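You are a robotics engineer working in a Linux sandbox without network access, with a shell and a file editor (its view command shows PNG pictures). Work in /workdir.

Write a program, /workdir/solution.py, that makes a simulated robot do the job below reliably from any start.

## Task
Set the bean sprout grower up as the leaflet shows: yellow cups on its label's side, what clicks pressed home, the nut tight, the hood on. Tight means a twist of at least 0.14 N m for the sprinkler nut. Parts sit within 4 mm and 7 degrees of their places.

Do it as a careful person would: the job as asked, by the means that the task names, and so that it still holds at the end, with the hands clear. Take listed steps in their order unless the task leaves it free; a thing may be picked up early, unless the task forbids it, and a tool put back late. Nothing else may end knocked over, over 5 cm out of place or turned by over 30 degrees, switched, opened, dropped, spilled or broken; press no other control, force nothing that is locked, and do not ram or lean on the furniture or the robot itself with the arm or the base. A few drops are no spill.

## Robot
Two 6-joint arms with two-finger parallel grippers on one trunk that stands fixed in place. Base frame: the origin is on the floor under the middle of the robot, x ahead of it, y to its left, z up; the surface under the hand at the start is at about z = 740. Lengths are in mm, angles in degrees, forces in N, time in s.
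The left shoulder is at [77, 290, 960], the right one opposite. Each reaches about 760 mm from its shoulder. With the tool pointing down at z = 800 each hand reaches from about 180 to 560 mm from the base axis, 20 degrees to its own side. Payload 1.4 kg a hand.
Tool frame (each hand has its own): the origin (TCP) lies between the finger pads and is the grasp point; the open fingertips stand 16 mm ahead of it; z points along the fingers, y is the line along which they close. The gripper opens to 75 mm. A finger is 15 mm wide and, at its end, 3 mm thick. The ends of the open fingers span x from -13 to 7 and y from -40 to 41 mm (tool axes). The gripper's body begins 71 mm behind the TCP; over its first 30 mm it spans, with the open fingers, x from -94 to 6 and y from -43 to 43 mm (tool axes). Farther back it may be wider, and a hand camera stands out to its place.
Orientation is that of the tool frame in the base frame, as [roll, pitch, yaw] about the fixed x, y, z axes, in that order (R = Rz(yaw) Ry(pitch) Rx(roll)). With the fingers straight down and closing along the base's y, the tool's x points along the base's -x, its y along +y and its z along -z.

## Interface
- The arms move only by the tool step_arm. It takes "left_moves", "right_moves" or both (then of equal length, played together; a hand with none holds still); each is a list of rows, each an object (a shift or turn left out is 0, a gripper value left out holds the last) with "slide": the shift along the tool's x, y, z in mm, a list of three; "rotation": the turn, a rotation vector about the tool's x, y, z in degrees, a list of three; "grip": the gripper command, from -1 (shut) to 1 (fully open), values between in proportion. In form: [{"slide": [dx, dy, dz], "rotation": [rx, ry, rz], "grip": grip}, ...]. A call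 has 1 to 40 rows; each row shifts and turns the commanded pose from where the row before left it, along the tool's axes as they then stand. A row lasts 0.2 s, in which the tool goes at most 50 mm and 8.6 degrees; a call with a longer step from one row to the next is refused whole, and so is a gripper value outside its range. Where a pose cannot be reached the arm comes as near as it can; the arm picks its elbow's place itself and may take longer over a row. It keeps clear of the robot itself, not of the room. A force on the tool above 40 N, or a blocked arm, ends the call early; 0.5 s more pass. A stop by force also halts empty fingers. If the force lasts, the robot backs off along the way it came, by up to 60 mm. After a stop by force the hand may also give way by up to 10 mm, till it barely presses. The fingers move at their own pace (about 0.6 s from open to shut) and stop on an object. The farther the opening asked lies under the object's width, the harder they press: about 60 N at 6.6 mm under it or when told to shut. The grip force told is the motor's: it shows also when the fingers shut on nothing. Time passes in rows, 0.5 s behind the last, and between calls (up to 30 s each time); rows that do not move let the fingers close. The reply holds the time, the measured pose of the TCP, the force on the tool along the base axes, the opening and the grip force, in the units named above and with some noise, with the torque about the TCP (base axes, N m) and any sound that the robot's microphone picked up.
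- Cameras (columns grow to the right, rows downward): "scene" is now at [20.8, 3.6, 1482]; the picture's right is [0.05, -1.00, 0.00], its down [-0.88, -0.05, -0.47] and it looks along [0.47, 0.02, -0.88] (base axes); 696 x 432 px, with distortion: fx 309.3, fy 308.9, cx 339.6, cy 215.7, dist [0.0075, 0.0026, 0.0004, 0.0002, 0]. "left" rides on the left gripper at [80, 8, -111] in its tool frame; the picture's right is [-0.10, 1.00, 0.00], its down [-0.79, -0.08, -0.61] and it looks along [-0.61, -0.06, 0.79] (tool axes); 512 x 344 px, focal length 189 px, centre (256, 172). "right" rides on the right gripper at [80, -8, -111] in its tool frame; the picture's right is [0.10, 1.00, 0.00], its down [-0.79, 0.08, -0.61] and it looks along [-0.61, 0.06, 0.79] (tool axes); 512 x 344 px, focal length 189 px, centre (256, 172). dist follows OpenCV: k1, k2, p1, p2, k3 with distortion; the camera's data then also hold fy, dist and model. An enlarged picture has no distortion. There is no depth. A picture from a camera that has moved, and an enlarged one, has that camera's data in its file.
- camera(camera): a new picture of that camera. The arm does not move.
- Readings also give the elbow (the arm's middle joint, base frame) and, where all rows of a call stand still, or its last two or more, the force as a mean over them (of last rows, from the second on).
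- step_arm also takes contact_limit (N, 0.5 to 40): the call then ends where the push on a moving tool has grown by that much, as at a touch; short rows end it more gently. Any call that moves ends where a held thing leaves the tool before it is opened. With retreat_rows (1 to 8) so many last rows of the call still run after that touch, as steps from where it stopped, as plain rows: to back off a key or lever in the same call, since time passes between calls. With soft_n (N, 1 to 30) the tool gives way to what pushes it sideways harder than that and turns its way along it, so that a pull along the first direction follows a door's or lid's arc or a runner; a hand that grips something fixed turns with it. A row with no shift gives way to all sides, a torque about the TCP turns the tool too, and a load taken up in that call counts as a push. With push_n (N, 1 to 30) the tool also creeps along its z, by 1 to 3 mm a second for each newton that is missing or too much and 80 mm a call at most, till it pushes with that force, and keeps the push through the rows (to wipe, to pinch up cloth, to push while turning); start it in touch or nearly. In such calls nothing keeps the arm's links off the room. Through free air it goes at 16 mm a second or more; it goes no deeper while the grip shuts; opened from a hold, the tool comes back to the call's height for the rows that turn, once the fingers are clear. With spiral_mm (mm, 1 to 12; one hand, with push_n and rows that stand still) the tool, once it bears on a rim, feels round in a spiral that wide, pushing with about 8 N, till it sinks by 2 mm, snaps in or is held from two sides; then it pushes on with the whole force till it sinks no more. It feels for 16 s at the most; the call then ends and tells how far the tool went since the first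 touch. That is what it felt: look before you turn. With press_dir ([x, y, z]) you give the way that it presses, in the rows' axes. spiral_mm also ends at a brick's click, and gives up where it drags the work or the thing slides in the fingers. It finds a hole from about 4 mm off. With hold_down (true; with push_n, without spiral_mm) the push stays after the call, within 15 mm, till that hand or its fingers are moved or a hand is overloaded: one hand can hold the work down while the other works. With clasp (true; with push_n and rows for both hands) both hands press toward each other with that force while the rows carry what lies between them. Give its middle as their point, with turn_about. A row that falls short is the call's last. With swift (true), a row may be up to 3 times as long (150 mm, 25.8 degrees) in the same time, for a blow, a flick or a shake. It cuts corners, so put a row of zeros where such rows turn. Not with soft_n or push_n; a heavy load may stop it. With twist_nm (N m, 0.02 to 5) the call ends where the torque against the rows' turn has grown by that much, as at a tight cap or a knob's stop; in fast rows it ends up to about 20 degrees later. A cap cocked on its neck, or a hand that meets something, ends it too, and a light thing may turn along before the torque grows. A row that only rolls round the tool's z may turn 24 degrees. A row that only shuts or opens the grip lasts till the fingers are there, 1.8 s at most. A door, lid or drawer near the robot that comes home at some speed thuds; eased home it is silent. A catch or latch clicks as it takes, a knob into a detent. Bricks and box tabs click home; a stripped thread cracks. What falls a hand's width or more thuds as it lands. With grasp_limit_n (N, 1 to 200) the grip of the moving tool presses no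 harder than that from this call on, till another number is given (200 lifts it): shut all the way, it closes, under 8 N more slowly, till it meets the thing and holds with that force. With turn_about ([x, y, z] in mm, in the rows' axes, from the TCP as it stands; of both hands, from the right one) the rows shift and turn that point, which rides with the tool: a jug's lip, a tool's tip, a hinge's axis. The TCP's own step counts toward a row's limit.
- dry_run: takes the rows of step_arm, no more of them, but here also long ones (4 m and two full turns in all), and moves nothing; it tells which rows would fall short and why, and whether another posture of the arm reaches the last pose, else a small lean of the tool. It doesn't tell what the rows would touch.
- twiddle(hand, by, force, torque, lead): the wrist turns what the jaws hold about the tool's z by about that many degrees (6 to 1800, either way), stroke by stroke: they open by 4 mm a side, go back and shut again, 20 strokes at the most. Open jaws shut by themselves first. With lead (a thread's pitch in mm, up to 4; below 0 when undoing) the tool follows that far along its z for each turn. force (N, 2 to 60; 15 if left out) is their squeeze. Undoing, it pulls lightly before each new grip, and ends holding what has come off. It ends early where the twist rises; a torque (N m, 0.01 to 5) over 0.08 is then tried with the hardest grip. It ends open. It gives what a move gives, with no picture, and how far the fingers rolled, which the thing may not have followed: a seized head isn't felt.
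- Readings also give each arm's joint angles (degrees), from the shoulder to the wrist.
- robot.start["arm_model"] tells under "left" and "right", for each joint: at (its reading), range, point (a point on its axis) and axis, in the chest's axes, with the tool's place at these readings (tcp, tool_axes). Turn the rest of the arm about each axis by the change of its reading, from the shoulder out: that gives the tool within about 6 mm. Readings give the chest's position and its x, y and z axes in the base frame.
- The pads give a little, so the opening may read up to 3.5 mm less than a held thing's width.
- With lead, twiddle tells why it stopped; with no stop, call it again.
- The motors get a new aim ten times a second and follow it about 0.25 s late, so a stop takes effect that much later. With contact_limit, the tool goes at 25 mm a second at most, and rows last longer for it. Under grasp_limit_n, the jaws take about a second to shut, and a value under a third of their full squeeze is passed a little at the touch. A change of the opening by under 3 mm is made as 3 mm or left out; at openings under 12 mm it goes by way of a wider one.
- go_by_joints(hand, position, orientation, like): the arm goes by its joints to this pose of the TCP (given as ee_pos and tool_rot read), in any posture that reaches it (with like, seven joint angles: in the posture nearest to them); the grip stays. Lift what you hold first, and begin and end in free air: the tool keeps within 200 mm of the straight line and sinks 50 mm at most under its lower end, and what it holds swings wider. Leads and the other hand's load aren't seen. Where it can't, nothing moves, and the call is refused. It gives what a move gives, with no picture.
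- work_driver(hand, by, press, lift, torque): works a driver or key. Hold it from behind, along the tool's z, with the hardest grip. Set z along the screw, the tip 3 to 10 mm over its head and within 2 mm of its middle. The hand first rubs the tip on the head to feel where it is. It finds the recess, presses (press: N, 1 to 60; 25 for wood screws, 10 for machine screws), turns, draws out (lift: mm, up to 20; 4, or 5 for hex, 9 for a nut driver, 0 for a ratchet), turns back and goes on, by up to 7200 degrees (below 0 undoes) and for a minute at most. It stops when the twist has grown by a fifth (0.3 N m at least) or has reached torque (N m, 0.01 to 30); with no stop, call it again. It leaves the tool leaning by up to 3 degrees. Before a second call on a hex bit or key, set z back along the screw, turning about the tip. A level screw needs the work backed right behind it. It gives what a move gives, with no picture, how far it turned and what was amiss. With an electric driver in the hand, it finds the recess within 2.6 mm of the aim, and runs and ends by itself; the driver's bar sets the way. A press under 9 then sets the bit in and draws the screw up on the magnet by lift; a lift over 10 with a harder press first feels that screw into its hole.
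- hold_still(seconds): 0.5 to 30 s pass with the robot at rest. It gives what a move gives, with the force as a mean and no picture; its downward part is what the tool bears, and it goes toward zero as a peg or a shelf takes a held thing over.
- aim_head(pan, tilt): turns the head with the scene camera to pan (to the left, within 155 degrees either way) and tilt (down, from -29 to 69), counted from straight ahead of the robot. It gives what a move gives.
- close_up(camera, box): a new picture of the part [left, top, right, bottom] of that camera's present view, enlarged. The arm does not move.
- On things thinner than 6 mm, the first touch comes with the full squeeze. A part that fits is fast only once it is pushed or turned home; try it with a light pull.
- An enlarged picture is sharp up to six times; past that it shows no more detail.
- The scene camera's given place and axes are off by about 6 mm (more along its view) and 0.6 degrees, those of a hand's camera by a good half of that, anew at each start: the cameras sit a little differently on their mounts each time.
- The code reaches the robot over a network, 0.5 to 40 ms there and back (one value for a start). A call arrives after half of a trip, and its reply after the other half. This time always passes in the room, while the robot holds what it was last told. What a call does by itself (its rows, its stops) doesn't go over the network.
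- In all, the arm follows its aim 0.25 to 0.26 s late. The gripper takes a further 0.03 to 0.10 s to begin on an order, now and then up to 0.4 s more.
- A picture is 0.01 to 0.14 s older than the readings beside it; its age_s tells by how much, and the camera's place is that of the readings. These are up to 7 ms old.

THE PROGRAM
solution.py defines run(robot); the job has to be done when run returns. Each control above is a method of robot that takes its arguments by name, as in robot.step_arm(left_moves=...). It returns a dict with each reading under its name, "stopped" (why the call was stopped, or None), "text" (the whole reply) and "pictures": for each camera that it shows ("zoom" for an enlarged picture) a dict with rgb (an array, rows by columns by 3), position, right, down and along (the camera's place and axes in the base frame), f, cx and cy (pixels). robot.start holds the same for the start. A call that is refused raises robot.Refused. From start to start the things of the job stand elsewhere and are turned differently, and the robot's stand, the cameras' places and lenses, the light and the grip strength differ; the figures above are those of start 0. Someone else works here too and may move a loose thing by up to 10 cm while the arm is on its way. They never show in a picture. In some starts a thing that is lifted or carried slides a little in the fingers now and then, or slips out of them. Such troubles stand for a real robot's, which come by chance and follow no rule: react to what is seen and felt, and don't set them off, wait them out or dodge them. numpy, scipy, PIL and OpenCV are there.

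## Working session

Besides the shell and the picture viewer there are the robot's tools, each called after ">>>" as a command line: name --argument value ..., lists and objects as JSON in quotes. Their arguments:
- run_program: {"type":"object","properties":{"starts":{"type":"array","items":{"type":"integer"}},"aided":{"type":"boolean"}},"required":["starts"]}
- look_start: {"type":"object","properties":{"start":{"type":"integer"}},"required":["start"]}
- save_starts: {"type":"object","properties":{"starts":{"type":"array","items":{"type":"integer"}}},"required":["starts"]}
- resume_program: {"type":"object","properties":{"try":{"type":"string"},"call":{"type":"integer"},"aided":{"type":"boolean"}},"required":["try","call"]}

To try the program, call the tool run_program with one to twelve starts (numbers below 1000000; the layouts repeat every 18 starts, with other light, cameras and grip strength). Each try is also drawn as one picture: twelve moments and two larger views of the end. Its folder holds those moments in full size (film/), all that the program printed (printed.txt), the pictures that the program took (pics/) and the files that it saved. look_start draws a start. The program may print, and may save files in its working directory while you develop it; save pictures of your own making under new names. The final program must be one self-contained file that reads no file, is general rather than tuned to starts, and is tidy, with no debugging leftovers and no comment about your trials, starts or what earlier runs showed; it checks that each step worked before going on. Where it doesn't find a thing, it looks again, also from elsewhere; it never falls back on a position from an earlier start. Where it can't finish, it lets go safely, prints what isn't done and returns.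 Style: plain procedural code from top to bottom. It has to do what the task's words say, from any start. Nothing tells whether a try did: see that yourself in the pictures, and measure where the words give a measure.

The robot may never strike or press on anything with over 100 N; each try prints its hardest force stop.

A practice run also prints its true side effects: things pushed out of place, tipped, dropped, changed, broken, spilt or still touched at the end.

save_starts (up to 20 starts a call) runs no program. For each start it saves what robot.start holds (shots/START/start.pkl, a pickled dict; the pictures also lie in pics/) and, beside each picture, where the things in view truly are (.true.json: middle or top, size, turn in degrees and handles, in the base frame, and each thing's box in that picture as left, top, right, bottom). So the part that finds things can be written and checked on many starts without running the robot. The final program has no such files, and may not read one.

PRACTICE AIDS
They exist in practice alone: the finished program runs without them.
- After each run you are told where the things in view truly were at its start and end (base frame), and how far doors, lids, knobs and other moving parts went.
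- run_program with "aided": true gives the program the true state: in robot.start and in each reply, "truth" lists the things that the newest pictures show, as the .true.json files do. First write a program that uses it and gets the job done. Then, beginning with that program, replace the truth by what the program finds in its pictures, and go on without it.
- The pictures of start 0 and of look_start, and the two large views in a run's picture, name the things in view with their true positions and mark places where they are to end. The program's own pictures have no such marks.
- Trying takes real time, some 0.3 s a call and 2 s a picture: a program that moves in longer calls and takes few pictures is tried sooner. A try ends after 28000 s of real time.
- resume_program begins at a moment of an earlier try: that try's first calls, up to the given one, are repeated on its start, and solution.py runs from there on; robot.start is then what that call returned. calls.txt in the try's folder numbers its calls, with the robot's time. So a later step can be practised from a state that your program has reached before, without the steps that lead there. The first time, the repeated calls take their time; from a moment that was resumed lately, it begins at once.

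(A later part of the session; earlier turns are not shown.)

```bash
cd /workdir && ls runs/012_start1 | head -50 && tail -60 runs/012_start1/trace.txt && wc -l src/*.py dev/*.py
```

```text
calls.txt
film
film.png
fits.pkl
pics
printed.txt
solution.py
state_0128_deck.pkl
trace.txt
v001_sight.jpg
v002_near.jpg
v003_load.jpg
v004_load.jpg
v005_sight.jpg
v006_sight.jpg
v007_load.jpg
v008_base.jpg
v009_sight.jpg
v010_placed.jpg
v011_sight.jpg
v012_near.jpg
v013_load.jpg
v014_load.jpg
v015_sight.jpg
v016_sight.jpg
v017_load.jpg
v018_base.jpg
[104 0s] ===== deck
[104 0s] grip left deck lean 25 yaw 335 335 cost 111 59 52
[104 0s] grip right deck lean 40 yaw 40 40 cost 124 60 52
[104 0s] travel left [411.23 233.75 810.53] len 267 lack 0.1
[106 152s] v001 sight 0.67 [-1.94  1.44 -2.56] [ 0.02 -0.04 -0.18] [4.45 3.79 2.58 1.09 1.14 2.1 ]
[108 154s] v002 near 0.66 [ 0.06 -1.26  0.21] [ 1.76  3.17 -6.2 ]
[109 155s] miss [-0.51  1.62 -0.82]
[110 156s] miss [-2.13  0.14  0.14]
[111 157s] miss [0.58 0.43 0.19]
[112 158s] width 28.5
[114 160s] v003 load 0.76 [ 0.76 -0.02 -0.56] [ 0.08  0.07 -0.08] [0.07 0.11 0.17 0.15 0.18 0.08] 28.5 53.3
[114 160s] travel left [425.44   0.63 847.37] len 297 lack 0.0
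[116 164s] v004 load 0.76 [ 0.02 -0.04 -0.08] [-0.07  0.03  0.04] [0.08 0.11 0.17 0.15 0.17 0.08] 28.5 53.1
[117 164s] v005 sight 0.65 [1.89 0.15 0.06] [ 0.22 -0.05  0.33] [3.63 3.57 2.66 0.57 0.55 1.21]
[119 165s] v006 sight 0.69 [ 0.37  0.67 -0.26] [-0.35 -0.02 -0.1 ] [3.31 3.32 2.42 0.55 0.5  1.19]
[120 165s] v007 load 0.75 [0.05 0.06 0.01] [-0.01  0.05 -0.01] [0.08 0.11 0.17 0.16 0.18 0.09] 28.5 53.3
[120 165s] v008 base 0.74 [ 0.11 -0.04 -0.14] [0.16 0.13 0.26 0.25 0.14 0.08]
[120 165s] line [0.29 0.2 ] gap 6.1
[121 168s] lowered [-1.56  0.53  5.63] [1.26 0.55 0.12] F [-1.0, 0.6, -0.2] w 28.5 sag [ 0.16 -0.47 -0.3  -0.28  0.09  0.02]
[122 169s] down [-0.3  -1.67  1.39] [ 0.01  0.27 -0.04] F [0.4, -0.8, 4.8] w 28.5 sag [ 0.16 -0.47 -0.3  -0.28  0.09  0.02]
[123 170s] press 3 [-1.04 -1.25  1.  ] [ 0.06  0.36 -0.04] F [-0.6, -0.7, 6.4] w 28.5 sag [ 0.16 -0.47 -0.3  -0.28  0.09  0.02]
[124 172s] eased [ 0.05 -1.6   2.2 ] [-0.03  0.18  0.05] F [-0.7, 0.2, -1.1] w 28.5 sag [ 0.16 -0.47 -0.3  -0.28  0.09  0.02]
[128 174s] v009 sight 0.63 [-0.79 -2.12  0.63] [-0.8  -0.33 -0.46] [3.39 3.39 2.46 0.53 0.49 1.19]
[128 174s] v010 placed 0.76 [ 0.29 -1.03 41.43] [ 0.24  0.11 -0.11]
[128 174s] checkpoint deck
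[128 174s] ===== riser
[128 174s] grip left riser lean 25 yaw 15 325 cost 54 25 29
[128 174s] grip right riser lean -35 yaw 0 0 cost inf inf inf
[128 174s] travel left [380.   356.64 856.53] len 411 lack 0.0
[130 179s] v011 sight 0.81 [ 1.78  3.64 -3.61] [0.8  0.32 2.55] [4.76 4.11 2.62 1.08 1.12 2.1 ]
[132 181s] v012 near 0.81 [ 0.1  -0.72  0.73] [ 2.59  2.45 -4.49]
[133 182s] miss [-0.24  1.88  0.44]
[134 184s] miss [-2.42  1.26 -1.74]
[135 185s] miss [-2.38  0.6  -1.64]
[136 186s] width 14.4
[138 188s] v013 load 0.79 [-0.16 -0.43  0.1 ] [0.31 0.5  0.54] [0.53 0.16 0.67 2.65 0.48 5.62] 14.4 53.0
[138 188s] travel left [426.69   0.92 916.01] len 385 lack 0.0
[140 192s] v014 load 0.72 [ 0.03 -0.16  0.23] [0.45 0.39 0.42] [0.61 0.16 0.76 3.11 0.56 6.52] 14.4 53.2
[141 192s] v015 sight 0.64 [ 0.63 -0.55  0.7 ] [-0.44  0.14  0.  ] [4.09 3.9  2.8  0.56 0.56 1.22]
[143 194s] v016 sight 0.67 [ 0.11  0.22 -0.69] [-0.28 -0.16  0.26] [3.55 3.5  2.45 0.49 0.49 1.2 ]
[144 194s] v017 load 0.69 [-0.1   0.    0.11] [-0.03 -0.01 -0.03] [0.63 0.16 0.79 3.25 0.57 6.71] 14.4 52.9
[144 194s] v018 base 0.68 [-0.02 -0.01  0.26] [0.1  0.09 0.18 0.12 0.12 0.08]
[144 194s] line [-1.31  0.94] gap 7.7
[145 196s] line [-2.67  1.42] gap 8.5
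[146 198s] line [-1.23  0.76] gap 8.0
[147 199s] line [-1.33  0.74] gap 7.0
[148 201s] line [-0.61  0.3 ] gap 6.7
[149 203s] line [-1.44  0.88] gap 7.1
[150 204s] line [ 0.61 -0.8 ] gap 6.2
[151 206s] line [-0.47 -0.22] gap 6.4
[152 208s] line [-0.32 -0.37] gap 6.3
[153 209s] lowered [-0.38  0.08 43.01] [-0.44  0.89  0.53] F [-1.4, 0.2, 4.4] w 14.4 sag [ 0.11 -0.19  0.02 -0.1   0.13  0.09]
[154 212s] down [35.41  9.58 27.7 ] [ 1.97 -7.02 -0.13] F [0.5, -1.8, 7.8] w 14.4 sag [ 0.11 -0.19  0.02 -0.1   0.13  0.09]
[155 213s] press 3 [35.73  9.85 28.21] [ 1.99 -7.12 -0.13] F [-0.3, 0.2, 6.5] w 14.4 sag [ 0.11 -0.19  0.02 -0.1   0.13  0.09]
[156 215s] press 6 [35.29  9.27 27.5 ] [ 1.96 -7.03 -0.23] F [0.1, -1.2, 9.1] w 14.4 sag [ 0.11 -0.19  0.02 -0.1   0.13  0.09]
[157 216s] press 10 [34.68  8.29 25.98] [ 1.9  -6.83 -0.33] F [0.6, -1.0, 13.9] w 14.4 sag [ 0.11 -0.19  0.02 -0.1   0.13  0.09]
[158 217s] press 15 [32.27  7.24 23.92] [ 1.76 -6.35 -0.43] F [0.5, 0.1, 16.5] w 14.4 sag [ 0.11 -0.19  0.02 -0.1   0.13  0.09]
[159 218s] press 20 [28.87  6.7  20.46] [ 1.6  -5.77 -0.53] F [1.2, -1.3, 21.6] w 14.4 sag [ 0.11 -0.19  0.02 -0.1   0.13  0.09]
[160 220s] REPLY step_arm stopped in row 4 (left hand): the arm was blocked; the commanded pose is now the measured one ['stops so far=1', 'stopped in row 4 (left hand)=the arm was blocked; the commanded pose is now the measured one']
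[161 221s] REPLY go_by_joints None ['stops so far=1']
   120 src/1_kin.py
   223 src/2_vis.py
   113 src/3_parts.py
   207 src/4_arm.py
   126 src/5_look.py
   240 src/7_job.py
    33 dev/an1.py
    34 dev/an2.py
     7 dev/c1.py
    22 dev/c2.py
    25 dev/c3.py
    29 dev/c4.py
    22 dev/c5.py
    10 dev/c6.py
    15 dev/c7.py
     3 dev/c8.py
    32 dev/e2.py
    50 dev/e3.py
    33 dev/e4.py
    19 dev/e5.py
    27 dev/f1.py
    31 dev/f2.py
    52 dev/hooks.py
   120 dev/kin.py
    14 dev/mont.py
    63 dev/mot0.py
    31 dev/shapes0.py
     8 dev/sub.py
     7 dev/t.py
    92 dev/tools.py
    14 dev/truthsurvey.py
   224 dev/vis.py
  2046 total
```

```bash
cd /workdir && cat src/1_kin.py src/2_vis.py src/3_parts.py
```

```text
import numpy as np
import cv2
from scipy.spatial.transform import Rotation

# ---------------------------------------------------------------- poses (mm, degrees)

def turn(axis, deg):
    """Rotation matrices about x, y or z (axis 0, 1, 2), for one angle or an array of them."""
    a = np.radians(np.asarray(deg, float))
    R = np.zeros(a.shape + (3, 3))
    i, j = (axis + 1) % 3, (axis + 2) % 3
    R[..., axis, axis] = 1
    R[..., i, i] = R[..., j, j] = np.cos(a)
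    R[..., j, i] = np.sin(a)
    R[..., i, j] = -np.sin(a)
    return R


def frame(p=(0, 0, 0), R=np.eye(3)):
    p, R = np.asarray(p, float), np.asarray(R, float)
    T = np.zeros(np.broadcast_shapes(p.shape[:-1], R.shape[:-2]) + (4, 4))
    T[..., :3, :3], T[..., :3, 3], T[..., 3, 3] = R, p, 1
    return T


def inv(T):
    return np.linalg.inv(T)


def apply(T, points):
    return np.asarray(points, float) @ T[:3, :3].T + T[:3, 3]


def unit(v):
    v = np.asarray(v, float)
    return v / np.maximum(np.linalg.norm(v, axis=-1, keepdims=True), 1e-12)


def rotvec(R):
    return Rotation.from_matrix(R).as_rotvec(degrees=True)


def rotmat(w):
    return Rotation.from_rotvec(np.array(w, float), degrees=True).as_matrix()


def shifted(T, d):
    return frame(T[..., :3, 3] + d, T[..., :3, :3])


def between(A, B, shares):
    """Poses on the straight way from A to B."""
    s = np.asarray(shares, float)[:, None]
    w = rotvec(A[:3, :3].T @ B[:3, :3])
    return frame(A[:3, 3] + s * (B[:3, 3] - A[:3, 3]), A[:3, :3] @ rotmat(s * w))


def tool_pose(p, yaw, lean):
    """Fingers down and closing level; lean > 0 tips them away from the hand's camera."""
    return frame(p, turn(2, yaw) @ turn(1, 180 - np.asarray(lean, float)))


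# ---------------------------------------------------------------- the arms' kinematics

SIDE = {'left': 1, 'right': -1}
UPPER_ARM, FOREARM, WRIST_DROP = 264.0, np.array([245.0, 0, 60.0]), 74.0
WRIST_TO_TCP = np.array([43.8, 0, 166.25])
JOINT_LOW = np.array([-140, -88, 2, -88, -88, -118.0])
JOINT_HIGH = np.array([140, 118, 175, 88, 88, 118.0])


def shoulder(hand):
    return np.array([60.2, 0.1 + 300 * SIDE[hand], 960.0])


def chain(hand, q):
    """The tool's pose, and a point on and the direction of each joint's axis."""
    q = np.asarray(q, float)
    R1 = turn(2, q[..., 0])
    R4 = R1 @ turn(1, q[..., 1] + q[..., 2] + q[..., 3] - 180)
    R5 = R4 @ turn(0, q[..., 4])
    R = R5 @ turn(2, q[..., 5]) @ turn(1, 180)
    p2 = shoulder(hand) + 20 * R1[..., 0]
    p3 = p2 + UPPER_ARM * (R1 @ turn(1, q[..., 1]))[..., 2]
    p4 = p3 + R1 @ turn(1, q[..., 1] + q[..., 2] - 90) @ FOREARM
    p5 = p4 - WRIST_DROP * R4[..., 2]
    points = np.stack([shoulder(hand) + 0 * p2, p2, p3, p4, p5, p5], -2)
    axes = np.stack([R1[..., 2], R1[..., 1], R1[..., 1], R1[..., 1], R4[..., 0], R5[..., 2]], -2)
    return frame(p5 + R @ WRIST_TO_TCP, R), points, axes


def forward(hand, q):
    return chain(hand, q)[0]


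def jacobian(hand, q, point):
    """Motion of a point that rides with the tool (mm) and the tool's turn (rad), per radian of each joint."""
    _, points, axes = chain(hand, q)
    return np.vstack([np.cross(axes, point - points).T, axes.T])


def inverse(hand, T):
    """Joint angles for tool poses, and the degrees that are left to the nearest limit (below 0: out of reach)."""
    R = T[..., :3, :3] @ turn(1, 180)
    w = T[..., :3, 3] - T[..., :3, :3] @ WRIST_TO_TCP - shoulder(hand)
    q1 = np.degrees(np.arctan2(w[..., 1], w[..., 0]))
    R = turn(2, -q1) @ R
    pitch = np.arctan2(R[..., 0, 2], R[..., 2, 2])
    q5 = np.degrees(np.arcsin(np.clip(-R[..., 1, 2], -1, 1)))
    q6 = np.degrees(np.arctan2(R[..., 1, 0], R[..., 1, 1]))
    out = np.hypot(w[..., 0], w[..., 1]) - 20 + WRIST_DROP * np.sin(pitch)
    up = w[..., 2] + WRIST_DROP * np.cos(pitch)
    fore, span = np.linalg.norm(FOREARM), np.hypot(out, up)
    bend = np.arccos(np.clip((span ** 2 - UPPER_ARM ** 2 - fore ** 2) / (2 * UPPER_ARM * fore), -1, 1))
    q2 = np.degrees(np.arctan2(out, up) - np.arctan2(fore * np.sin(bend), UPPER_ARM + fore * np.cos(bend)))
    q3 = np.degrees(bend + np.arctan2(FOREARM[2], FOREARM[0]))
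    q = np.stack([q1, q2, q3, np.degrees(pitch) + 180 - q2 - q3, q5, q6], -1)
    room = np.minimum(q - JOINT_LOW, JOINT_HIGH - q).min(-1)
    return q, np.minimum(room, np.where(bend > 0, np.degrees(bend) - 10, UPPER_ARM + fore - span - 10))

# ---------------------------------------------------------------- shapes and their edges

def loft(rings, smooth=False):
    """The skin over closed rings of points: its triangles, and its edges with the normals on both sides."""
    A = np.asarray(rings, float)
    B = np.roll(A, -1, 1)
    normal = unit(np.cross(B[1:] - A[:-1], A[1:] - B[:-1]))
    around = np.stack([A[1:-1], B[1:-1], normal[:-1], normal[1:]], 2).reshape(-1, 4, 3)
    along = np.stack([A[:-1], A[1:], np.roll(normal, 1, 1), normal], 2).reshape(-1, 4, 3)
    edges = np.concatenate([around, along])
    cosine = (edges[:, 2] * edges[:, 3]).sum(1)
    faces = np.concatenate([np.stack(t, 2).reshape(-1, 3, 3) for t in ((A[:-1], B[:-1], B[1:]), (A[:-1], B[1:], A[1:]))])
    faces = faces[np.linalg.norm(np.cross(faces[:, 1] - faces[:, 0], faces[:, 2] - faces[:, 0]), axis=1) > 1e-6]
    keep = cosine < 0.9999
    return dict(faces=faces, edges=edges[keep], sharp=(cosine[keep] < 0.87) & (not smooth))


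def ring(r, z, sides=32, at=(0, 0), phase=0):
    a = np.radians(phase + np.arange(sides) * 360 / sides)
    return np.c_[at[0] + r * np.cos(a), at[1] + r * np.sin(a), np.full(sides, z)]


def oblong(x, y, z, at=(0, 0), per_side=1):
    corners = np.array([[x, y, 0], [-x, y, 0], [-x, -y, 0], [x, -y, 0], [x, y, 0]]) + [at[0], at[1], z]
    return np.concatenate([np.linspace(a, b, per_side, endpoint=False) for a, b in zip(corners, corners[1:])])


def lathe(profile, smooth=False, **how):
    return loft([ring(r, z, **how) for r, z in profile], smooth)


def square(profile, at=(0, 0)):
    return loft([oblong(r, r, z, at) for r, z in profile])


def block(x, y, low, high, at=(0, 0)):
    return loft([oblong(0, 0, low, at), oblong(x, y, low, at), oblong(x, y, high, at), oblong(0, 0, high, at)])


def join(*shapes):
    return {key: np.concatenate([s[key] for s in shapes]) for key in ('faces', 'edges', 'sharp')}


def moved(shape, T):
    edges = shape['edges'] @ T[:3, :3].T
    edges[:, :2] += T[:3, 3]
    return dict(faces=apply(T, shape['faces']), edges=edges, sharp=shape['sharp'])


# ---------------------------------------------------------------- fitting shapes to pictures

def make_view(picture, pose=None):
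    """A picture with its camera's pose (as told, unless a better one is given)."""
    rgb = picture['rgb']
    if pose is None:
        axes = np.array([picture[k] for k in ('right', 'down', 'along')]).T
        pose = frame(picture['position'], Rotation.from_matrix(axes).as_matrix())
    tone = cv2.GaussianBlur(rgb.astype(np.float32) + 24, (0, 0), 0.8)
    return dict(rgb=rgb, tone=tone, pose=pose, f=picture['f'], size=np.array(rgb.shape[1::-1]),
                centre=np.array([picture['cx'], picture['cy']]) - 0.5)


def pixels(view, points):
    """Where points, given in the camera's frame, show."""
    return view['centre'] + view['f'] * points[..., :2] / np.maximum(points[..., 2:], 1.0)


def hidden(points, faces, slack=0.6):
    """Which points lie behind the triangles (all in the camera's frame)."""
    a, b, c = faces[:, 0], faces[:, 1], faces[:, 2]
    normal = np.cross(b - a, c - a)
    offset = (normal * a).sum(1)
    rays, corners = (p[..., :2] / np.maximum(p[..., 2:], 1.0) for p in (points, faces))
    aside = (corners.min(1) > rays.max(0, initial=-9)) | (corners.max(1) < rays.min(0, initial=9))
    a, b, c, normal, offset = (v[(offset < 0) & ~aside.any(1)] for v in (a, b, c, normal, offset))
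    inside = np.ones((len(points), len(a)), bool)
    for u, v in ((a, b), (b, c), (c, a)):
        inside &= points @ np.cross(u, v).T <= 0
    behind = (points @ normal.T - offset) / np.linalg.norm(normal, axis=1) < -0.05
    reach = 1 - slack / np.linalg.norm(points, axis=1, keepdims=True)
    return (inside & behind & (reach * (points @ normal.T) < offset)).any(1)


def edge_points(view, shape, T, blockers=None, count=400, margin=-3):
    """Points on the edges that the camera sees, and the edges' directions, in the shape's frame."""
    C = inv(view['pose']) @ T
    edges = shape['edges']
    to_eye = inv(C)[:3, 3] - (edges[:, 0] + edges[:, 1]) / 2
    front = (edges[:, 2:] * to_eye[:, None]).sum(2) > 0
    index = np.flatnonzero((front[:, 0] != front[:, 1]) | (shape['sharp'] & front.any(1)))
    length = np.linalg.norm(edges[index, 1] - edges[index, 0], axis=1)
    ends = np.cumsum(length)
    at = (np.arange(4 * count) + 0.5) * ends[-1] / (4 * count)
    k = np.searchsorted(ends, at)
    index, share = index[k], 1 - (ends[k] - at) / length[k]
    step = edges[index, 1] - edges[index, 0]
    points = edges[index, 0] + share[:, None] * step
    seen = apply(C, points)
    uv = pixels(view, seen)
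    keep = np.flatnonzero((seen[:, 2] > 15) & (uv > -margin).all(1) & (uv < view['size'] + margin).all(1))
    keep = keep[::max(1, round(len(keep) / (1.5 * count)))]
    faces = apply(C, shape['faces'])
    if blockers is not None:
        faces = np.concatenate([faces, apply(inv(view['pose']), blockers)])
    keep = keep[~hidden(seen[keep], faces)]
    return points[keep], unit(step[keep])


def edge_normals(view, seen, directions):
    uv = pixels(view, seen)
    tangent = unit(pixels(view, seen + 0.1 * directions) - uv)
    return uv, np.c_[-tangent[:, 1], tangent[:, 0]]


def find_edges(view, uv, normal, span):
    """For each point, the offset (pixels) of the likeliest edge along its normal, and that edge's weight."""
    steps = np.arange(-span - 2, span + 3)
    tangent = np.c_[normal[:, 1], -normal[:, 0]]
    profile = 0
    for side in (-2, 0, 2):
        at = (uv + side * tangent)[:, None] + steps[:, None] * normal[:, None]
        profile = profile + cv2.remap(view['tone'], at.astype(np.float32), None, cv2.INTER_LINEAR,
                                      borderMode=cv2.BORDER_REPLICATE) / 3
    rise = profile[:, 2:] - profile[:, :-2]
    contrast = np.linalg.norm(rise / profile[:, 1:-1], axis=2)[:, 1:-1]
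    slope = np.linalg.norm(rise, axis=2)
    before, here, after = slope[:, :-2], slope[:, 1:-1], slope[:, 2:]
    offset = steps[2:-2] + np.clip(0.5 * (after - before) / np.maximum(2 * here - before - after, 1e-6), -0.5, 0.5)
    weight = np.where((here >= before) & (here >= after), contrast ** 2 / (contrast ** 2 + 0.07 ** 2), 0)
    if span <= 4:
        # an edge in the picture belongs to the nearest of the shape's edges that run side by side
        apart = uv - uv[:, None]
        across, lengthwise = (apart * normal[:, None]).sum(2), (apart * tangent[:, None]).sum(2)
        beside = (np.abs(normal @ normal.T) > 0.97) & (np.abs(lengthwise) < 12)
        beside &= np.abs(across) > 1.2 + 0.1 * np.abs(lengthwise)
        low = np.where(beside & (across < 0), across, -99).max(1, keepdims=True)
        high = np.where(beside & (across > 0), across, 99).min(1, keepdims=True)
        weight = weight * (offset > low / 2) * (offset < high / 2)
    best = (weight * np.exp(-(offset / span) ** 2)).argmax(1)[:, None]
    return np.take_along_axis(offset, best, 1)[:, 0], np.take_along_axis(weight, best, 1)[:, 0]


def refine(views, shape, T, doubt, blockers=None, spans=(10, 7, 5, 3, 2, 2), prior=None, count=400):
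    """Pull the pose T onto the edges in the views. doubt: its spread along and about its own axes.

    Gives the pose, the share of the edges that were found, and the pose's information matrix."""
    prior = T if prior is None else prior
    stiff = np.diag(1 / np.asarray(doubt, float) ** 2)
    for n, span in enumerate(spans):
        if n % 2 == 0:
            samples = [edge_points(v, shape, T, blockers, count) for v in views]
        rows, offsets, weights = [], [], []
        for view, (points, directions) in zip(views, samples):
            if len(points) < 5:
                continue
            C = inv(view['pose']) @ T
            seen = apply(C, points)
            uv, normal = edge_normals(view, seen, directions @ C[:3, :3].T)
            offset, weight = find_edges(view, uv, normal, span)
            pull = view['f'] / seen[:, 2:] * np.c_[normal, -(normal * seen[:, :2]).sum(1) / seen[:, 2]] @ C[:3, :3]
            rows.append(np.c_[pull, np.radians(np.cross(points, pull))])
            offsets.append(offset)
            weights.append(weight)
        if not rows:
            return T, 0.0, stiff
        J, offset, weight = np.concatenate(rows), np.concatenate(offsets), np.concatenate(weights)
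        D = inv(T) @ prior
        back = np.r_[D[:3, 3], rotvec(D[:3, :3])]
        step = np.zeros(6)
        for width in (0.7 * span, 0.4 * span, 0.3 * span):
            w = 0.3 * weight / (1 + ((offset - J @ step) / width) ** 2) ** 2
            info = J.T @ (w[:, None] * J)
            step = np.linalg.solve(info + stiff, J.T @ (w * offset) + stiff @ back)
        T = T @ frame(step[:3], rotmat(step[3:]))
    return T, float(np.mean(weight * np.exp(-((offset - J @ step) / 1.2) ** 2))), info


def edge_maps(view, blur):
    """Per direction, how near each pixel is to an edge of that direction."""
    if ('maps', blur) not in view:
        gx, gy = (cv2.Sobel(np.log(view['tone']), cv2.CV_32F, d, 1 - d) / 4 for d in (1, 0))
        xx, yy, xy = (gx * gx).sum(2), (gy * gy).sum(2), (gx * gy).sum(2)
        power = xx + yy
        angle = np.arctan2(2 * xy, xx - yy)
        strength = power / (power + 0.09 ** 2) * np.hypot(2 * xy, xx - yy) / (power + 1e-9)
        maps = []
        for k in range(12):
            m = (strength * np.maximum(np.cos(angle - k * np.pi / 6), 0) ** 4).astype(np.float32)
            m = cv2.dilate(m, np.ones((blur, blur), np.uint8))
            m = cv2.GaussianBlur(m, (0, 0), 0.5 * blur) - 0.7 * cv2.blur(m, (8 * blur + 1, 8 * blur + 1))
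            maps.append(np.pad(m, 1, constant_values=0.1))
        view['maps', blur] = np.array(maps)
    return view['maps', blur]


def slide(view, shape, T, reach, blur=4, blockers=None, count=120):
    """Slide the shape across the line of sight, by up to reach mm, to where its edges fit best."""
    C = inv(view['pose']) @ T
    scale = view['f'] / max(C[2, 3], 40.0)
    radius = min(reach * scale, 260)
    points, directions = edge_points(view, shape, T, blockers, count, margin=0.3 * radius)
    if len(points) < 5:
        return T, 0.0
    seen = apply(C, points)
    uv, normal = edge_normals(view, seen, directions @ C[:3, :3].T)
    kind = np.round(np.arctan2(normal[:, 1], normal[:, 0]) * 12 / np.pi).astype(int) % 12
    line = np.arange(-(radius // blur), radius // blur + 1) * blur
    shifts = np.stack(np.meshgrid(line, line), -1).reshape(-1, 2)
    shifts = shifts[np.linalg.norm(shifts, axis=1) <= radius]
    depth = np.median(seen[:, 2])
    at = np.clip(uv + shifts[:, None] * (depth / seen[:, 2:]) + 1.5, 0, view['size'] + 1).astype(int)
    score = edge_maps(view, blur)[kind, at[..., 1], at[..., 0]].mean(1)
    best = score.argmax()
    return shifted(T, view['pose'][:3, :2] @ shifts[best] * depth / view['f']), float(score[best])


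def locate(view, shape, guesses, reach, doubt, blockers=None, keep=3, blur=4):
    """The best fit that starts from any of the guesses."""
    found = sorted((slide(view, shape, T, reach, blur, blockers) for T in guesses), key=lambda r: -r[1])
    fits = [refine([view], shape, T, doubt, blockers, (2 * blur, 2 * blur, 6, 4, 3, 3, 2, 2), count=250)
            for T, _ in found[:keep]]
    return max(fits, key=lambda r: r[1])


# ---------------------------------------------------------------- the parts (origin: middle of the underside)

CORNERS = [(1, 1), (1, -1), (-1, 1), (-1, -1)]
QUARTERS = [frame(R=turn(2, a)) for a in (0, 90, 180, 270)]
SHAPES = {
    'board': block(170, 410, -9, 0),
    'tank': join(square([(0, 0), (92, 0), (92, 37), (85, 37), (85, 48.3), (83.4, 51), (82, 51), (82, 6), (0, 6)]),
                 square([(25, 6), (23.6, 6), (23.6, 13), (21.4, 13), (21.4, 6), (20, 6)]),
                 lathe([(0, 6), (5, 6), (5, 13.7), (3.6, 16.1), (0, 16.1)], at=(0, -48), sides=20),
                 *[block(6, 6, 6, 39.5, (76 * a, 76 * b)) for a, b in CORNERS]),
    'cap': lathe([(4, 8), (5.5, 8), (5.5, 0), (11, 0), (11, 17), (8, 20), (0, 20)]),
    'pump': join(square([(0, 0), (18, 0), (20, 2), (20, 20), (9, 20)]),
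                 lathe([(14, 20), (13.1, 20), (13.1, 30), (8.7, 30), (8.7, 18), (0, 18)])),
    'deck': join(square([(78, 0), (79.5, 0), (79.5, 4.5), (78, 4.5)]),
                 lathe([(16, 4.5), (15, 4.5), (15, 30), (8.5, 30), (8.5, 0)]),
                 *[loft([oblong(39.75, 39.75, 0, (39.75 * a, 39.75 * b), 8), ring(26.1, 0, 32, (40 * a, 40 * b), 45),
                         ring(26.1, 4.5, 32, (40 * a, 40 * b), 45), oblong(39.75, 39.75, 4.5, (39.75 * a, 39.75 * b), 8)])
                   for a, b in CORNERS]),
    'riser': lathe([(0, 0), (8, 0), (8, 82), (3.9, 82), (3.9, 106), (2.9, 107), (0, 107)], sides=24),
    'holder': lathe([(0, 0), (16.1, 0), (16.1, 20), (8.8, 20), (8.8, 0)]),
    'cup': lathe([(0, 0), (25, 0), (25, 7), (29, 7), (29, 10), (27.3, 10), (27.3, 55), (24.15, 55), (24.15, 33),
                  (0, 33)]),
    'weight': join(lathe([(0, 0), (23, 0), (23, 2.5), (0, 2.5)]),
                   lathe([(0, 2.5), (7.1, 2.5), (7.1, 12.6), (9.1, 18.3), (9.1, 27), (5, 30.4), (0, 31)], True, sides=20)),
    'cross': join(lathe([(4.5, 4), (4.5, 0), (13.2, 0), (13.2, 10), (4.5, 10), (4.5, 4)]),
                  *[moved(block(16.5, 5.6, 0.6, 9.3, (28.5, 0)), T) for T in QUARTERS]),
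    'nut': join(lathe([(3, 0), (15, 0), (15, 14.6), (3, 14.6)], sides=10),
                lathe([(5.3, 14.61), (4.3, 14.61), (4.3, 13.6)], sides=20)),
    'hood': join(square([(83, 100), (90.5, 100), (90.5, 105), (82, 105), (82, 100), (83, 100)]),
                 square([(88, 0), (90.5, 0), (90.5, 6), (87.3, 6), (87.3, 0), (88, 0)]),
                 lathe([(0, 105), (11.9, 105), (11.9, 112), (13.9, 119), (13.9, 125), (7, 128.6), (0, 129)], True)),
}

# Solids to keep clear of: x, y, bottom, top, half length, half width, corner radius, wall (99: filled)
SOLIDS = {
    'table': [(0, 0, -60, 0, 900, 900, 0, 999)],
    'board': [(0, 0, -30, 0, 170, 410, 0, 999)],
    'tank': [(0, 0, 0, 37, 92, 92, 0, 10), (0, 0, 0, 51, 85, 85, 0, 3), (0, 0, 0, 6, 92, 92, 0, 99),
             (0, 0, 0, 13, 23.6, 23.6, 0, 2.2)],
    'cap': [(0, 0, 0, 20, 11, 11, 11, 99)],
    'pump': [(0, 0, 0, 20, 20, 20, 0, 99), (0, 0, 20, 30, 13.1, 13.1, 13.1, 99)],
    'deck': [(0, 0, 0, 4.5, 79.5, 79.5, 0, 99), (0, 0, 0, 30, 15, 15, 15, 99)],
    'riser': [(0, 0, 0, 82, 8, 8, 8, 99), (0, 0, 82, 107, 4, 4, 4, 99)],
    'holder': [(0, 0, 0, 20, 16, 16, 16, 99)],
    'cup': [(0, 0, 0, 55, 27.3, 27.3, 27.3, 3.2), (0, 0, 0, 33, 27.3, 27.3, 27.3, 99)],
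    'weight': [(0, 0, 0, 3, 23, 23, 23, 99), (0, 0, 0, 31, 9.1, 9.1, 9.1, 99)],
    'cross': [(0, 0, 0, 10, 45, 5.6, 0, 99), (0, 0, 0, 10, 5.6, 45, 0, 99), (0, 0, 0, 10, 13.2, 13.2, 13.2, 99)],
    'nut': [(0, 0, 0, 15, 14.3, 14.3, 14.3, 99)],
    'hood': [(0, 0, 0, 105, 90.5, 90.5, 0, 99), (0, 0, 105, 129, 13.9, 13.9, 13.9, 99)],
}

# width: between the pads; tips: height of the fingertips on the part; out: from the part's axis to the pads;
# facets: the turn from one grip to the next; squeeze: N; free: lift that frees it; repeat: turn that leaves it the same;
# entry: how far above its seat it starts to engage; play: how far off it may come down; press: N
PARTS = {
    'cap': dict(width=22, tips=4, out=0, facets=5, squeeze=30, free=10, repeat=5, entry=9.3, play=0.8, press=30),
    'pump': dict(width=26.2, tips=21, out=0, facets=5, squeeze=50, free=10, repeat=90, entry=6.2, play=1.0, press=30),
    'deck': dict(width=30, tips=9, out=0, facets=5, squeeze=50, free=12, repeat=90, entry=11.5, play=1.0, press=3),
    'riser': dict(width=16, tips=55, out=0, facets=5, squeeze=50, free=28, repeat=5, entry=45.4, play=0.5, press=30),
    'cup': dict(width=54.6, tips=33, out=0, facets=5, squeeze=15, free=10, repeat=5, entry=7, play=0.6, press=20),
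    'weight': dict(width=18.2, tips=13, out=0, facets=5, squeeze=30, free=10, repeat=5, entry=22, play=0.5, press=5),
    'cross': dict(width=11.2, tips=-1, out=28, facets=90, squeeze=50, free=15, repeat=90, entry=25, play=0.5, press=20),
    'nut': dict(width=28.5, tips=3, out=0, facets=36, squeeze=30, free=10, repeat=1, entry=3, play=0.35, press=3),
    'hood': dict(width=27.8, tips=110, out=0, facets=5, squeeze=60, free=10, repeat=90, entry=14, play=1.0, press=30),
}

# The fingers' sections: z, far x, outer and inner face (from the pad), near x
FINGER = np.array([(-58, -94, 30, 5, 6), (-45, -65, 20.4, 4, 6), (-30, -45, 14.1, 2, 6), (-15, -28, 7.7, 0.35, 6),
                   (-4.2, -22, 5.5, 0.45, 6), (3, -16, 4.3, 0.25, 6), (11.1, -9, 2.9, 0.35, 6), (16, -7, 2.95, 0.8, 4.2)])


def fingers(width, grow=0.0):
    rings = np.array([[[near + grow, outer + grow, z], [far - grow, inner + 0.5 + grow, z], [far - grow, inner - grow, z],
                       [near - 0.5 + grow, inner - grow, z]] for z, far, outer, inner, near in FINGER[int(grow == 0):]])
    rings = rings + [0, width / 2, grow]
    rings = np.concatenate([rings, np.tile(rings[-1].mean(0), (1, 4, 1))])
    return join(loft(rings, True), loft(rings[:, ::-1] * [1, -1, 1], True))


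def hand_balls(hand, width):
    """Balls (x, y, z, radius) that fill the fingers, the gripper, its camera and the wrist."""
    balls = [(-44, 0, -135, 32), (-44, 0, -166, 55), (-44, 0, -240, 50), (90, 9 * SIDE[hand], -121, 17)]
    balls += [(x, 6 * SIDE[hand], -122, 9) for x in (10, 25, 40, 55, 70)]
    balls += [(x, y, -86, 18) for x in (-80, -56, -32, -8) for y in (-29, 0, 29)]
    for z in (14.2, 9, 3, -4, -12, -22, -33, -45, -58):
        far, outer, near = (np.interp(z, FINGER[:, 0], FINGER[:, k]) for k in (1, 2, 4))
        r = outer / 2 + 0.3
        for x in np.linspace(far + r, near - r, 3 if z > 0 else 4):
            balls += [(x, side * (width / 2 + r), z, r) for side in (1, -1)]
    return np.array(balls)


def part_balls(kind):
    """Small balls on the rims of a part."""
    rims = [oblong(a - 2, b - 2, z, (x, y), 1 + int(max(a, b) / 14)) if corner == 0 else ring(a - 2, z, 8, (x, y))
            for x, y, low, high, a, b, corner, _ in SOLIDS[kind] for z in np.linspace(low + 2, high - 2, 2 + int((high - low) / 40))]
    return np.pad(np.concatenate(rims), ((0, 0), (0, 1)), constant_values=2)


def gaps(poses, balls, things):
    """For each pose of the balls, the least distance to each of the things."""
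    points = poses[:, None, :3, 3] + balls[:, :3] @ poses[:, :3, :3].transpose(0, 2, 1)
    least = np.full((len(poses), len(things)), 99.0)
    for k, thing in enumerate(things):
        p = apply(inv(thing['pose']), points)
        for x, y, low, high, a, b, corner, wall in thing['solids']:
            u, v = np.abs(p[..., 0] - x) - a + corner, np.abs(p[..., 1] - y) - b + corner
            side = np.hypot(np.maximum(u, 0), np.maximum(v, 0)) + np.minimum(np.maximum(u, v), 0) - corner
            side, up = np.maximum(side, -side - wall), np.maximum(p[..., 2] - high, low - p[..., 2])
            gap = np.hypot(np.maximum(side, 0), np.maximum(up, 0)) + np.minimum(np.maximum(side, up), 0)
            least[:, k] = np.minimum(least[:, k], (gap - balls[:, 3]).min(1))
    return least
```

```bash
cd /workdir && cat src/4_arm.py
```

```text
# ---------------------------------------------------------------- moving the soft arms

ARMS, THINGS, SCENE = {}, {}, {}
STIFFNESS = np.array([80, 80, 80, 10, 10, 10.0])     # N m per radian
UP = np.array([0, 0, 1.0])


class Trouble(Exception):
    """A step did not go as it should."""


def told_pose(reply, hand):
    return frame(reply[hand + '_ee_pos'], Rotation.from_euler('xyz', reply[hand + '_tool_rot'], degrees=True).as_matrix())


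def new_arm(robot, hand):
    """q: joints as read; aim: as ordered; sag and band: middle and half width of the lag that friction leaves;
    bias: what the readings of the joints and the arm's place are off by, and spread its covariance."""
    T, view = told_pose(robot.start, hand), make_view(robot.start['pictures'][hand])
    q, mount = inverse(hand, T)[0], inv(T) @ view['pose']
    return dict(robot=robot, hand=hand, q=q, aim=q, width=robot.start[hand + '_width'], held=None, grip=None,
                sag=np.array([0, -0.2, -0.1, 0, 0, 0]), band=np.array([0.2, 1.3, 0.62, 0.75, 0.55, 0.6]),
                bias=np.zeros(9), spread=np.diag(np.square([1.2, 1.2, 1.2, 2.2, 2.2, 3.5, 4, 4, 4])),
                told_mount=mount, mount=mount, lens=view)


def tool(arm, q=None):
    """Where the tool truly is, at the present or other joint readings."""
    return shifted(forward(arm['hand'], (arm['q'] if q is None else q) + arm['bias'][:6]), arm['bias'][6:])


def joints(arm, T):
    """The joint readings at which the tool truly has these poses, and the room that is left."""
    q = inverse(arm['hand'], shifted(T, -arm['bias'][6:]))
    read = q[0] - arm['bias'][:6]
    limits = np.minimum(read - JOINT_LOW, JOINT_HIGH - read).min(-1)
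    return read, np.minimum(np.minimum(q[1] + 3, limits), read[..., 2] - 22)


def rates(arm, point, q=None):
    """How a point that rides with the tool moves (mm) and the tool turns (degrees), per degree of each joint."""
    J = jacobian(arm['hand'], (arm['q'] if q is None else q) + arm['bias'][:6], point - arm['bias'][6:])
    return np.vstack([np.radians(J[:3]), J[3:]])


def order(arm, control, **arguments):
    reply = getattr(arm['robot'], control)(**arguments)
    for each in ARMS.values():
        each['q'] = inverse(each['hand'], told_pose(reply, each['hand']))[0]
        each['width'] = reply[each['hand'] + '_width']
    log_reply(arm, control, reply)  #D
    return reply


def go_by_joints(arm, q):
    T = forward(arm['hand'], q)
    order(arm, 'go_by_joints', hand=arm['hand'], position=T[:3, 3].tolist(),
          orientation=Rotation.from_matrix(T[:3, :3]).as_euler('xyz', degrees=True).tolist())
    arm['aim'] = q


def send(arm, aims, width=None, **how):
    """Order the joints through these aims, and the fingers to a width. Gives what was heard."""
    rows, pose, text = [], forward(arm['hand'], arm['aim']), ''
    for aim in aims:
        step = inv(pose) @ forward(arm['hand'], aim)
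        count = 1 + int(max(np.linalg.norm(step[:3, 3]) / 44, np.linalg.norm(rotvec(step[:3, :3])) / 7.6))
        for T in forward(arm['hand'], np.linspace(arm['aim'], aim, count + 1)[1:]):
            step, pose = (inv(pose) @ T).round(9), T
            rows.append(dict(slide=step[:3, 3].tolist(), rotation=rotvec(step[:3, :3]).tolist()))
        arm['aim'] = aim
    if width is not None:
        rows[0]['grip'] = float(np.clip(width / 37.5 - 1, -1, 1))
    for k in range(0, len(rows), 40):
        reply = order(arm, 'step_arm', **{arm['hand'] + '_moves': rows[k:k + 40]}, **how)
        text += str(reply.get('heard') or '')
        if reply['stopped']:
            go_by_joints(arm, arm['q'] + arm['sag'])
            raise Trouble('the %s arm was stopped: %s' % (arm['hand'], reply['stopped']))
    return text


def learn_lag(arm, way):
    miss = np.clip(arm['aim'] - arm['q'] - arm['sag'] - way * arm['band'], -1.5, 1.5) * np.abs(way)
    arm['sag'] = arm['sag'] + miss * np.where(np.abs(miss) > 0.35, 0.7, 0.35)
    arm['band'] = np.maximum(arm['band'] + 0.1 * np.clip(miss, -0.3, 0.3) * way, 0.1)


def glide(arm, path, rest=2, width=None, free=True):
    """Take the joints along a path, each ordered ahead by its lag. free: nothing is touched at the end."""
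    q, ahead, aims, run = arm['q'], arm['aim'] - arm['q'], [], np.zeros(6)
    for goal in path:
        way = np.sign(goal - q) * (np.abs(goal - q) > 0.02)
        ahead = np.where(way != 0, arm['sag'] + way * arm['band'], ahead)
        run = np.where(way * run < 0, 0, run) + goal - q
        aims.append(goal + ahead)
        q = goal
    text = send(arm, aims + aims[-1:] * rest, width)
    if free:
        learn_lag(arm, np.sign(run) * (np.abs(run) > 0.6))
    return text


def straight(arm, T, stride=12, **how):
    """Move the tool along a straight line, stride mm a row."""
    here = tool(arm)
    step = inv(here) @ T
    count = 1 + int(max(np.linalg.norm(step[:3, 3]) / stride, np.linalg.norm(rotvec(step[:3, :3])) / 5))
    path, room = joints(arm, between(here, T, np.arange(1, count + 1) / count))
    if room.min() < -4:
        raise Trouble('out of the %s arm\'s reach' % arm['hand'])
    return glide(arm, path, **how)


def nudge(arm, step):
    """Turn some joints by a little while the others rest; a very small turn gets a run-up, to slide and not stick."""
    way, middle = np.sign(step), arm['q'] + arm['sag']
    small = way * (np.abs(step) < 0.45)
    run_up = [middle - small * (arm['band'] + 0.5)] * 2 if small.any() else []
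    send(arm, run_up + [middle + step + way * arm['band']] * 4)


def press(arm, point, force):
    """Push straight down through a point that rides with the tool; a force of 0 takes the push off."""
    wind = np.degrees(np.degrees(rates(arm, point)[2]) * -force / 1000 / STIFFNESS)
    aim = arm['q'] + arm['sag'] + wind + np.clip(4 * wind, -arm['band'], arm['band'])
    return send(arm, list(np.linspace(arm['aim'], aim, 4)[1:]) + [aim])


def set_fingers(arm, width, squeeze=200):
    send(arm, [arm['aim']], width, grasp_limit_n=squeeze)


# ---------------------------------------------------------------- finding a way

def in_the_way(arm, *leave_out):
    return [t for t in THINGS.values() if t is not arm['held'] and not any(t is other for other in leave_out)]


def load_balls(arm):
    balls = hand_balls(arm['hand'], arm['width'])
    if arm['held'] is None:
        return balls
    load = part_balls(arm['held']['kind'])
    return np.vstack([balls, np.c_[apply(inv(arm['grip']), load[:, :3]), load[:, 3]]])


def backed_off(arm, T):
    """Joint angles for the pose itself and for poses above it and nearer the shoulder."""
    inward = np.r_[unit(shoulder(arm['hand'])[:2] - T[:2, 3]), 0]
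    q, room = joints(arm, shifted(T, np.array([up * UP + back * inward for up in (0, 35, 70, 110, 150, 200)
                                                for back in (0, 50, 120, -50)])))
    return np.vstack([q[:1], q[1:][room[1:] > 2]])


def spaced(arm, corners, stride):
    """Joint angles along the corners, the tool at most stride mm and a few degrees from one to the next."""
    poses, path = tool(arm, np.array(corners)), []
    for a, b, A, B in zip(corners, corners[1:], poses, poses[1:]):
        count = max(np.linalg.norm(B[:3, 3] - A[:3, 3]) / stride, np.linalg.norm(rotvec(A[:3, :3].T @ B[:3, :3])) / 7,
                    np.abs(b - a).max() / 9)
        path += list(np.linspace(a, b, int(np.ceil(count)) + 1)[1:])
    return np.array(path + [corners[-1]])


def travel(arm, T, width=None, margin=22):
    """Take the tool to a pose by the shortest of some ways that keep clear of everything."""
    goal, room = joints(arm, T)
    if room < -4:
        raise Trouble('out of the %s arm\'s reach' % arm['hand'])
    balls, things = load_balls(arm), in_the_way(arm)
    if width is not None:
        balls = np.vstack([balls, hand_balls(arm['hand'], width)])
    ends = np.array([tool(arm), T])
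    end_gaps = gaps(ends, balls, things)

    def shortfall(a, b):
        poses = tool(arm, spaced(arm, [a, b], 16))
        away = np.linalg.norm(poses[:, None, :3, 3] - ends[:, :3, 3], axis=2)
        wanted = np.minimum((end_gaps + 0.3 * away[..., None] - 2).min(1), margin)
        return max(0, (wanted - gaps(poses, balls, things)).max())

    outs, ins = backed_off(arm, ends[0]), backed_off(arm, T)
    out_points, in_points = tool(arm, outs)[:, :3, 3], tool(arm, ins)[:, :3, 3]
    length = (np.linalg.norm(out_points - ends[0, :3, 3], axis=1)[:, None] + np.linalg.norm(in_points - T[:3, 3], axis=1)
              + np.linalg.norm(out_points[:, None] - in_points, axis=2))
    lack = np.maximum.outer([shortfall(arm['q'], q) for q in outs], [shortfall(q, goal) for q in ins])
    best, best_cost = None, np.inf
    for k in np.argsort(length + 60 * lack, axis=None)[:150]:
        i, j = np.unravel_index(k, length.shape)
        if length[i, j] + 60 * lack[i, j] >= best_cost:
            break
        lack[i, j] = max(lack[i, j], shortfall(outs[i], ins[j]))
        if length[i, j] + 60 * lack[i, j] < best_cost:
            best, best_cost = (i, j), length[i, j] + 60 * lack[i, j]
    note('travel', arm['hand'], T[:3, 3], 'len %.0f lack %.1f' % (length[best], lack[best]))  #D
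    if lack[best] > margin - 6:
        raise Trouble('no free way for the %s arm' % arm['hand'])
    path = spaced(arm, [arm['q'], outs[best[0]], ins[best[1]], goal], 40 if arm['held'] is None else 28)
    glide(arm, path, width=width)


def park(arm):
    T = tool_pose([230, 480 * SIDE[arm['hand']], 1020], 0, 0)
    if np.linalg.norm(tool(arm)[:3, 3] - T[:3, 3]) > 40:
        travel(arm, T)
```

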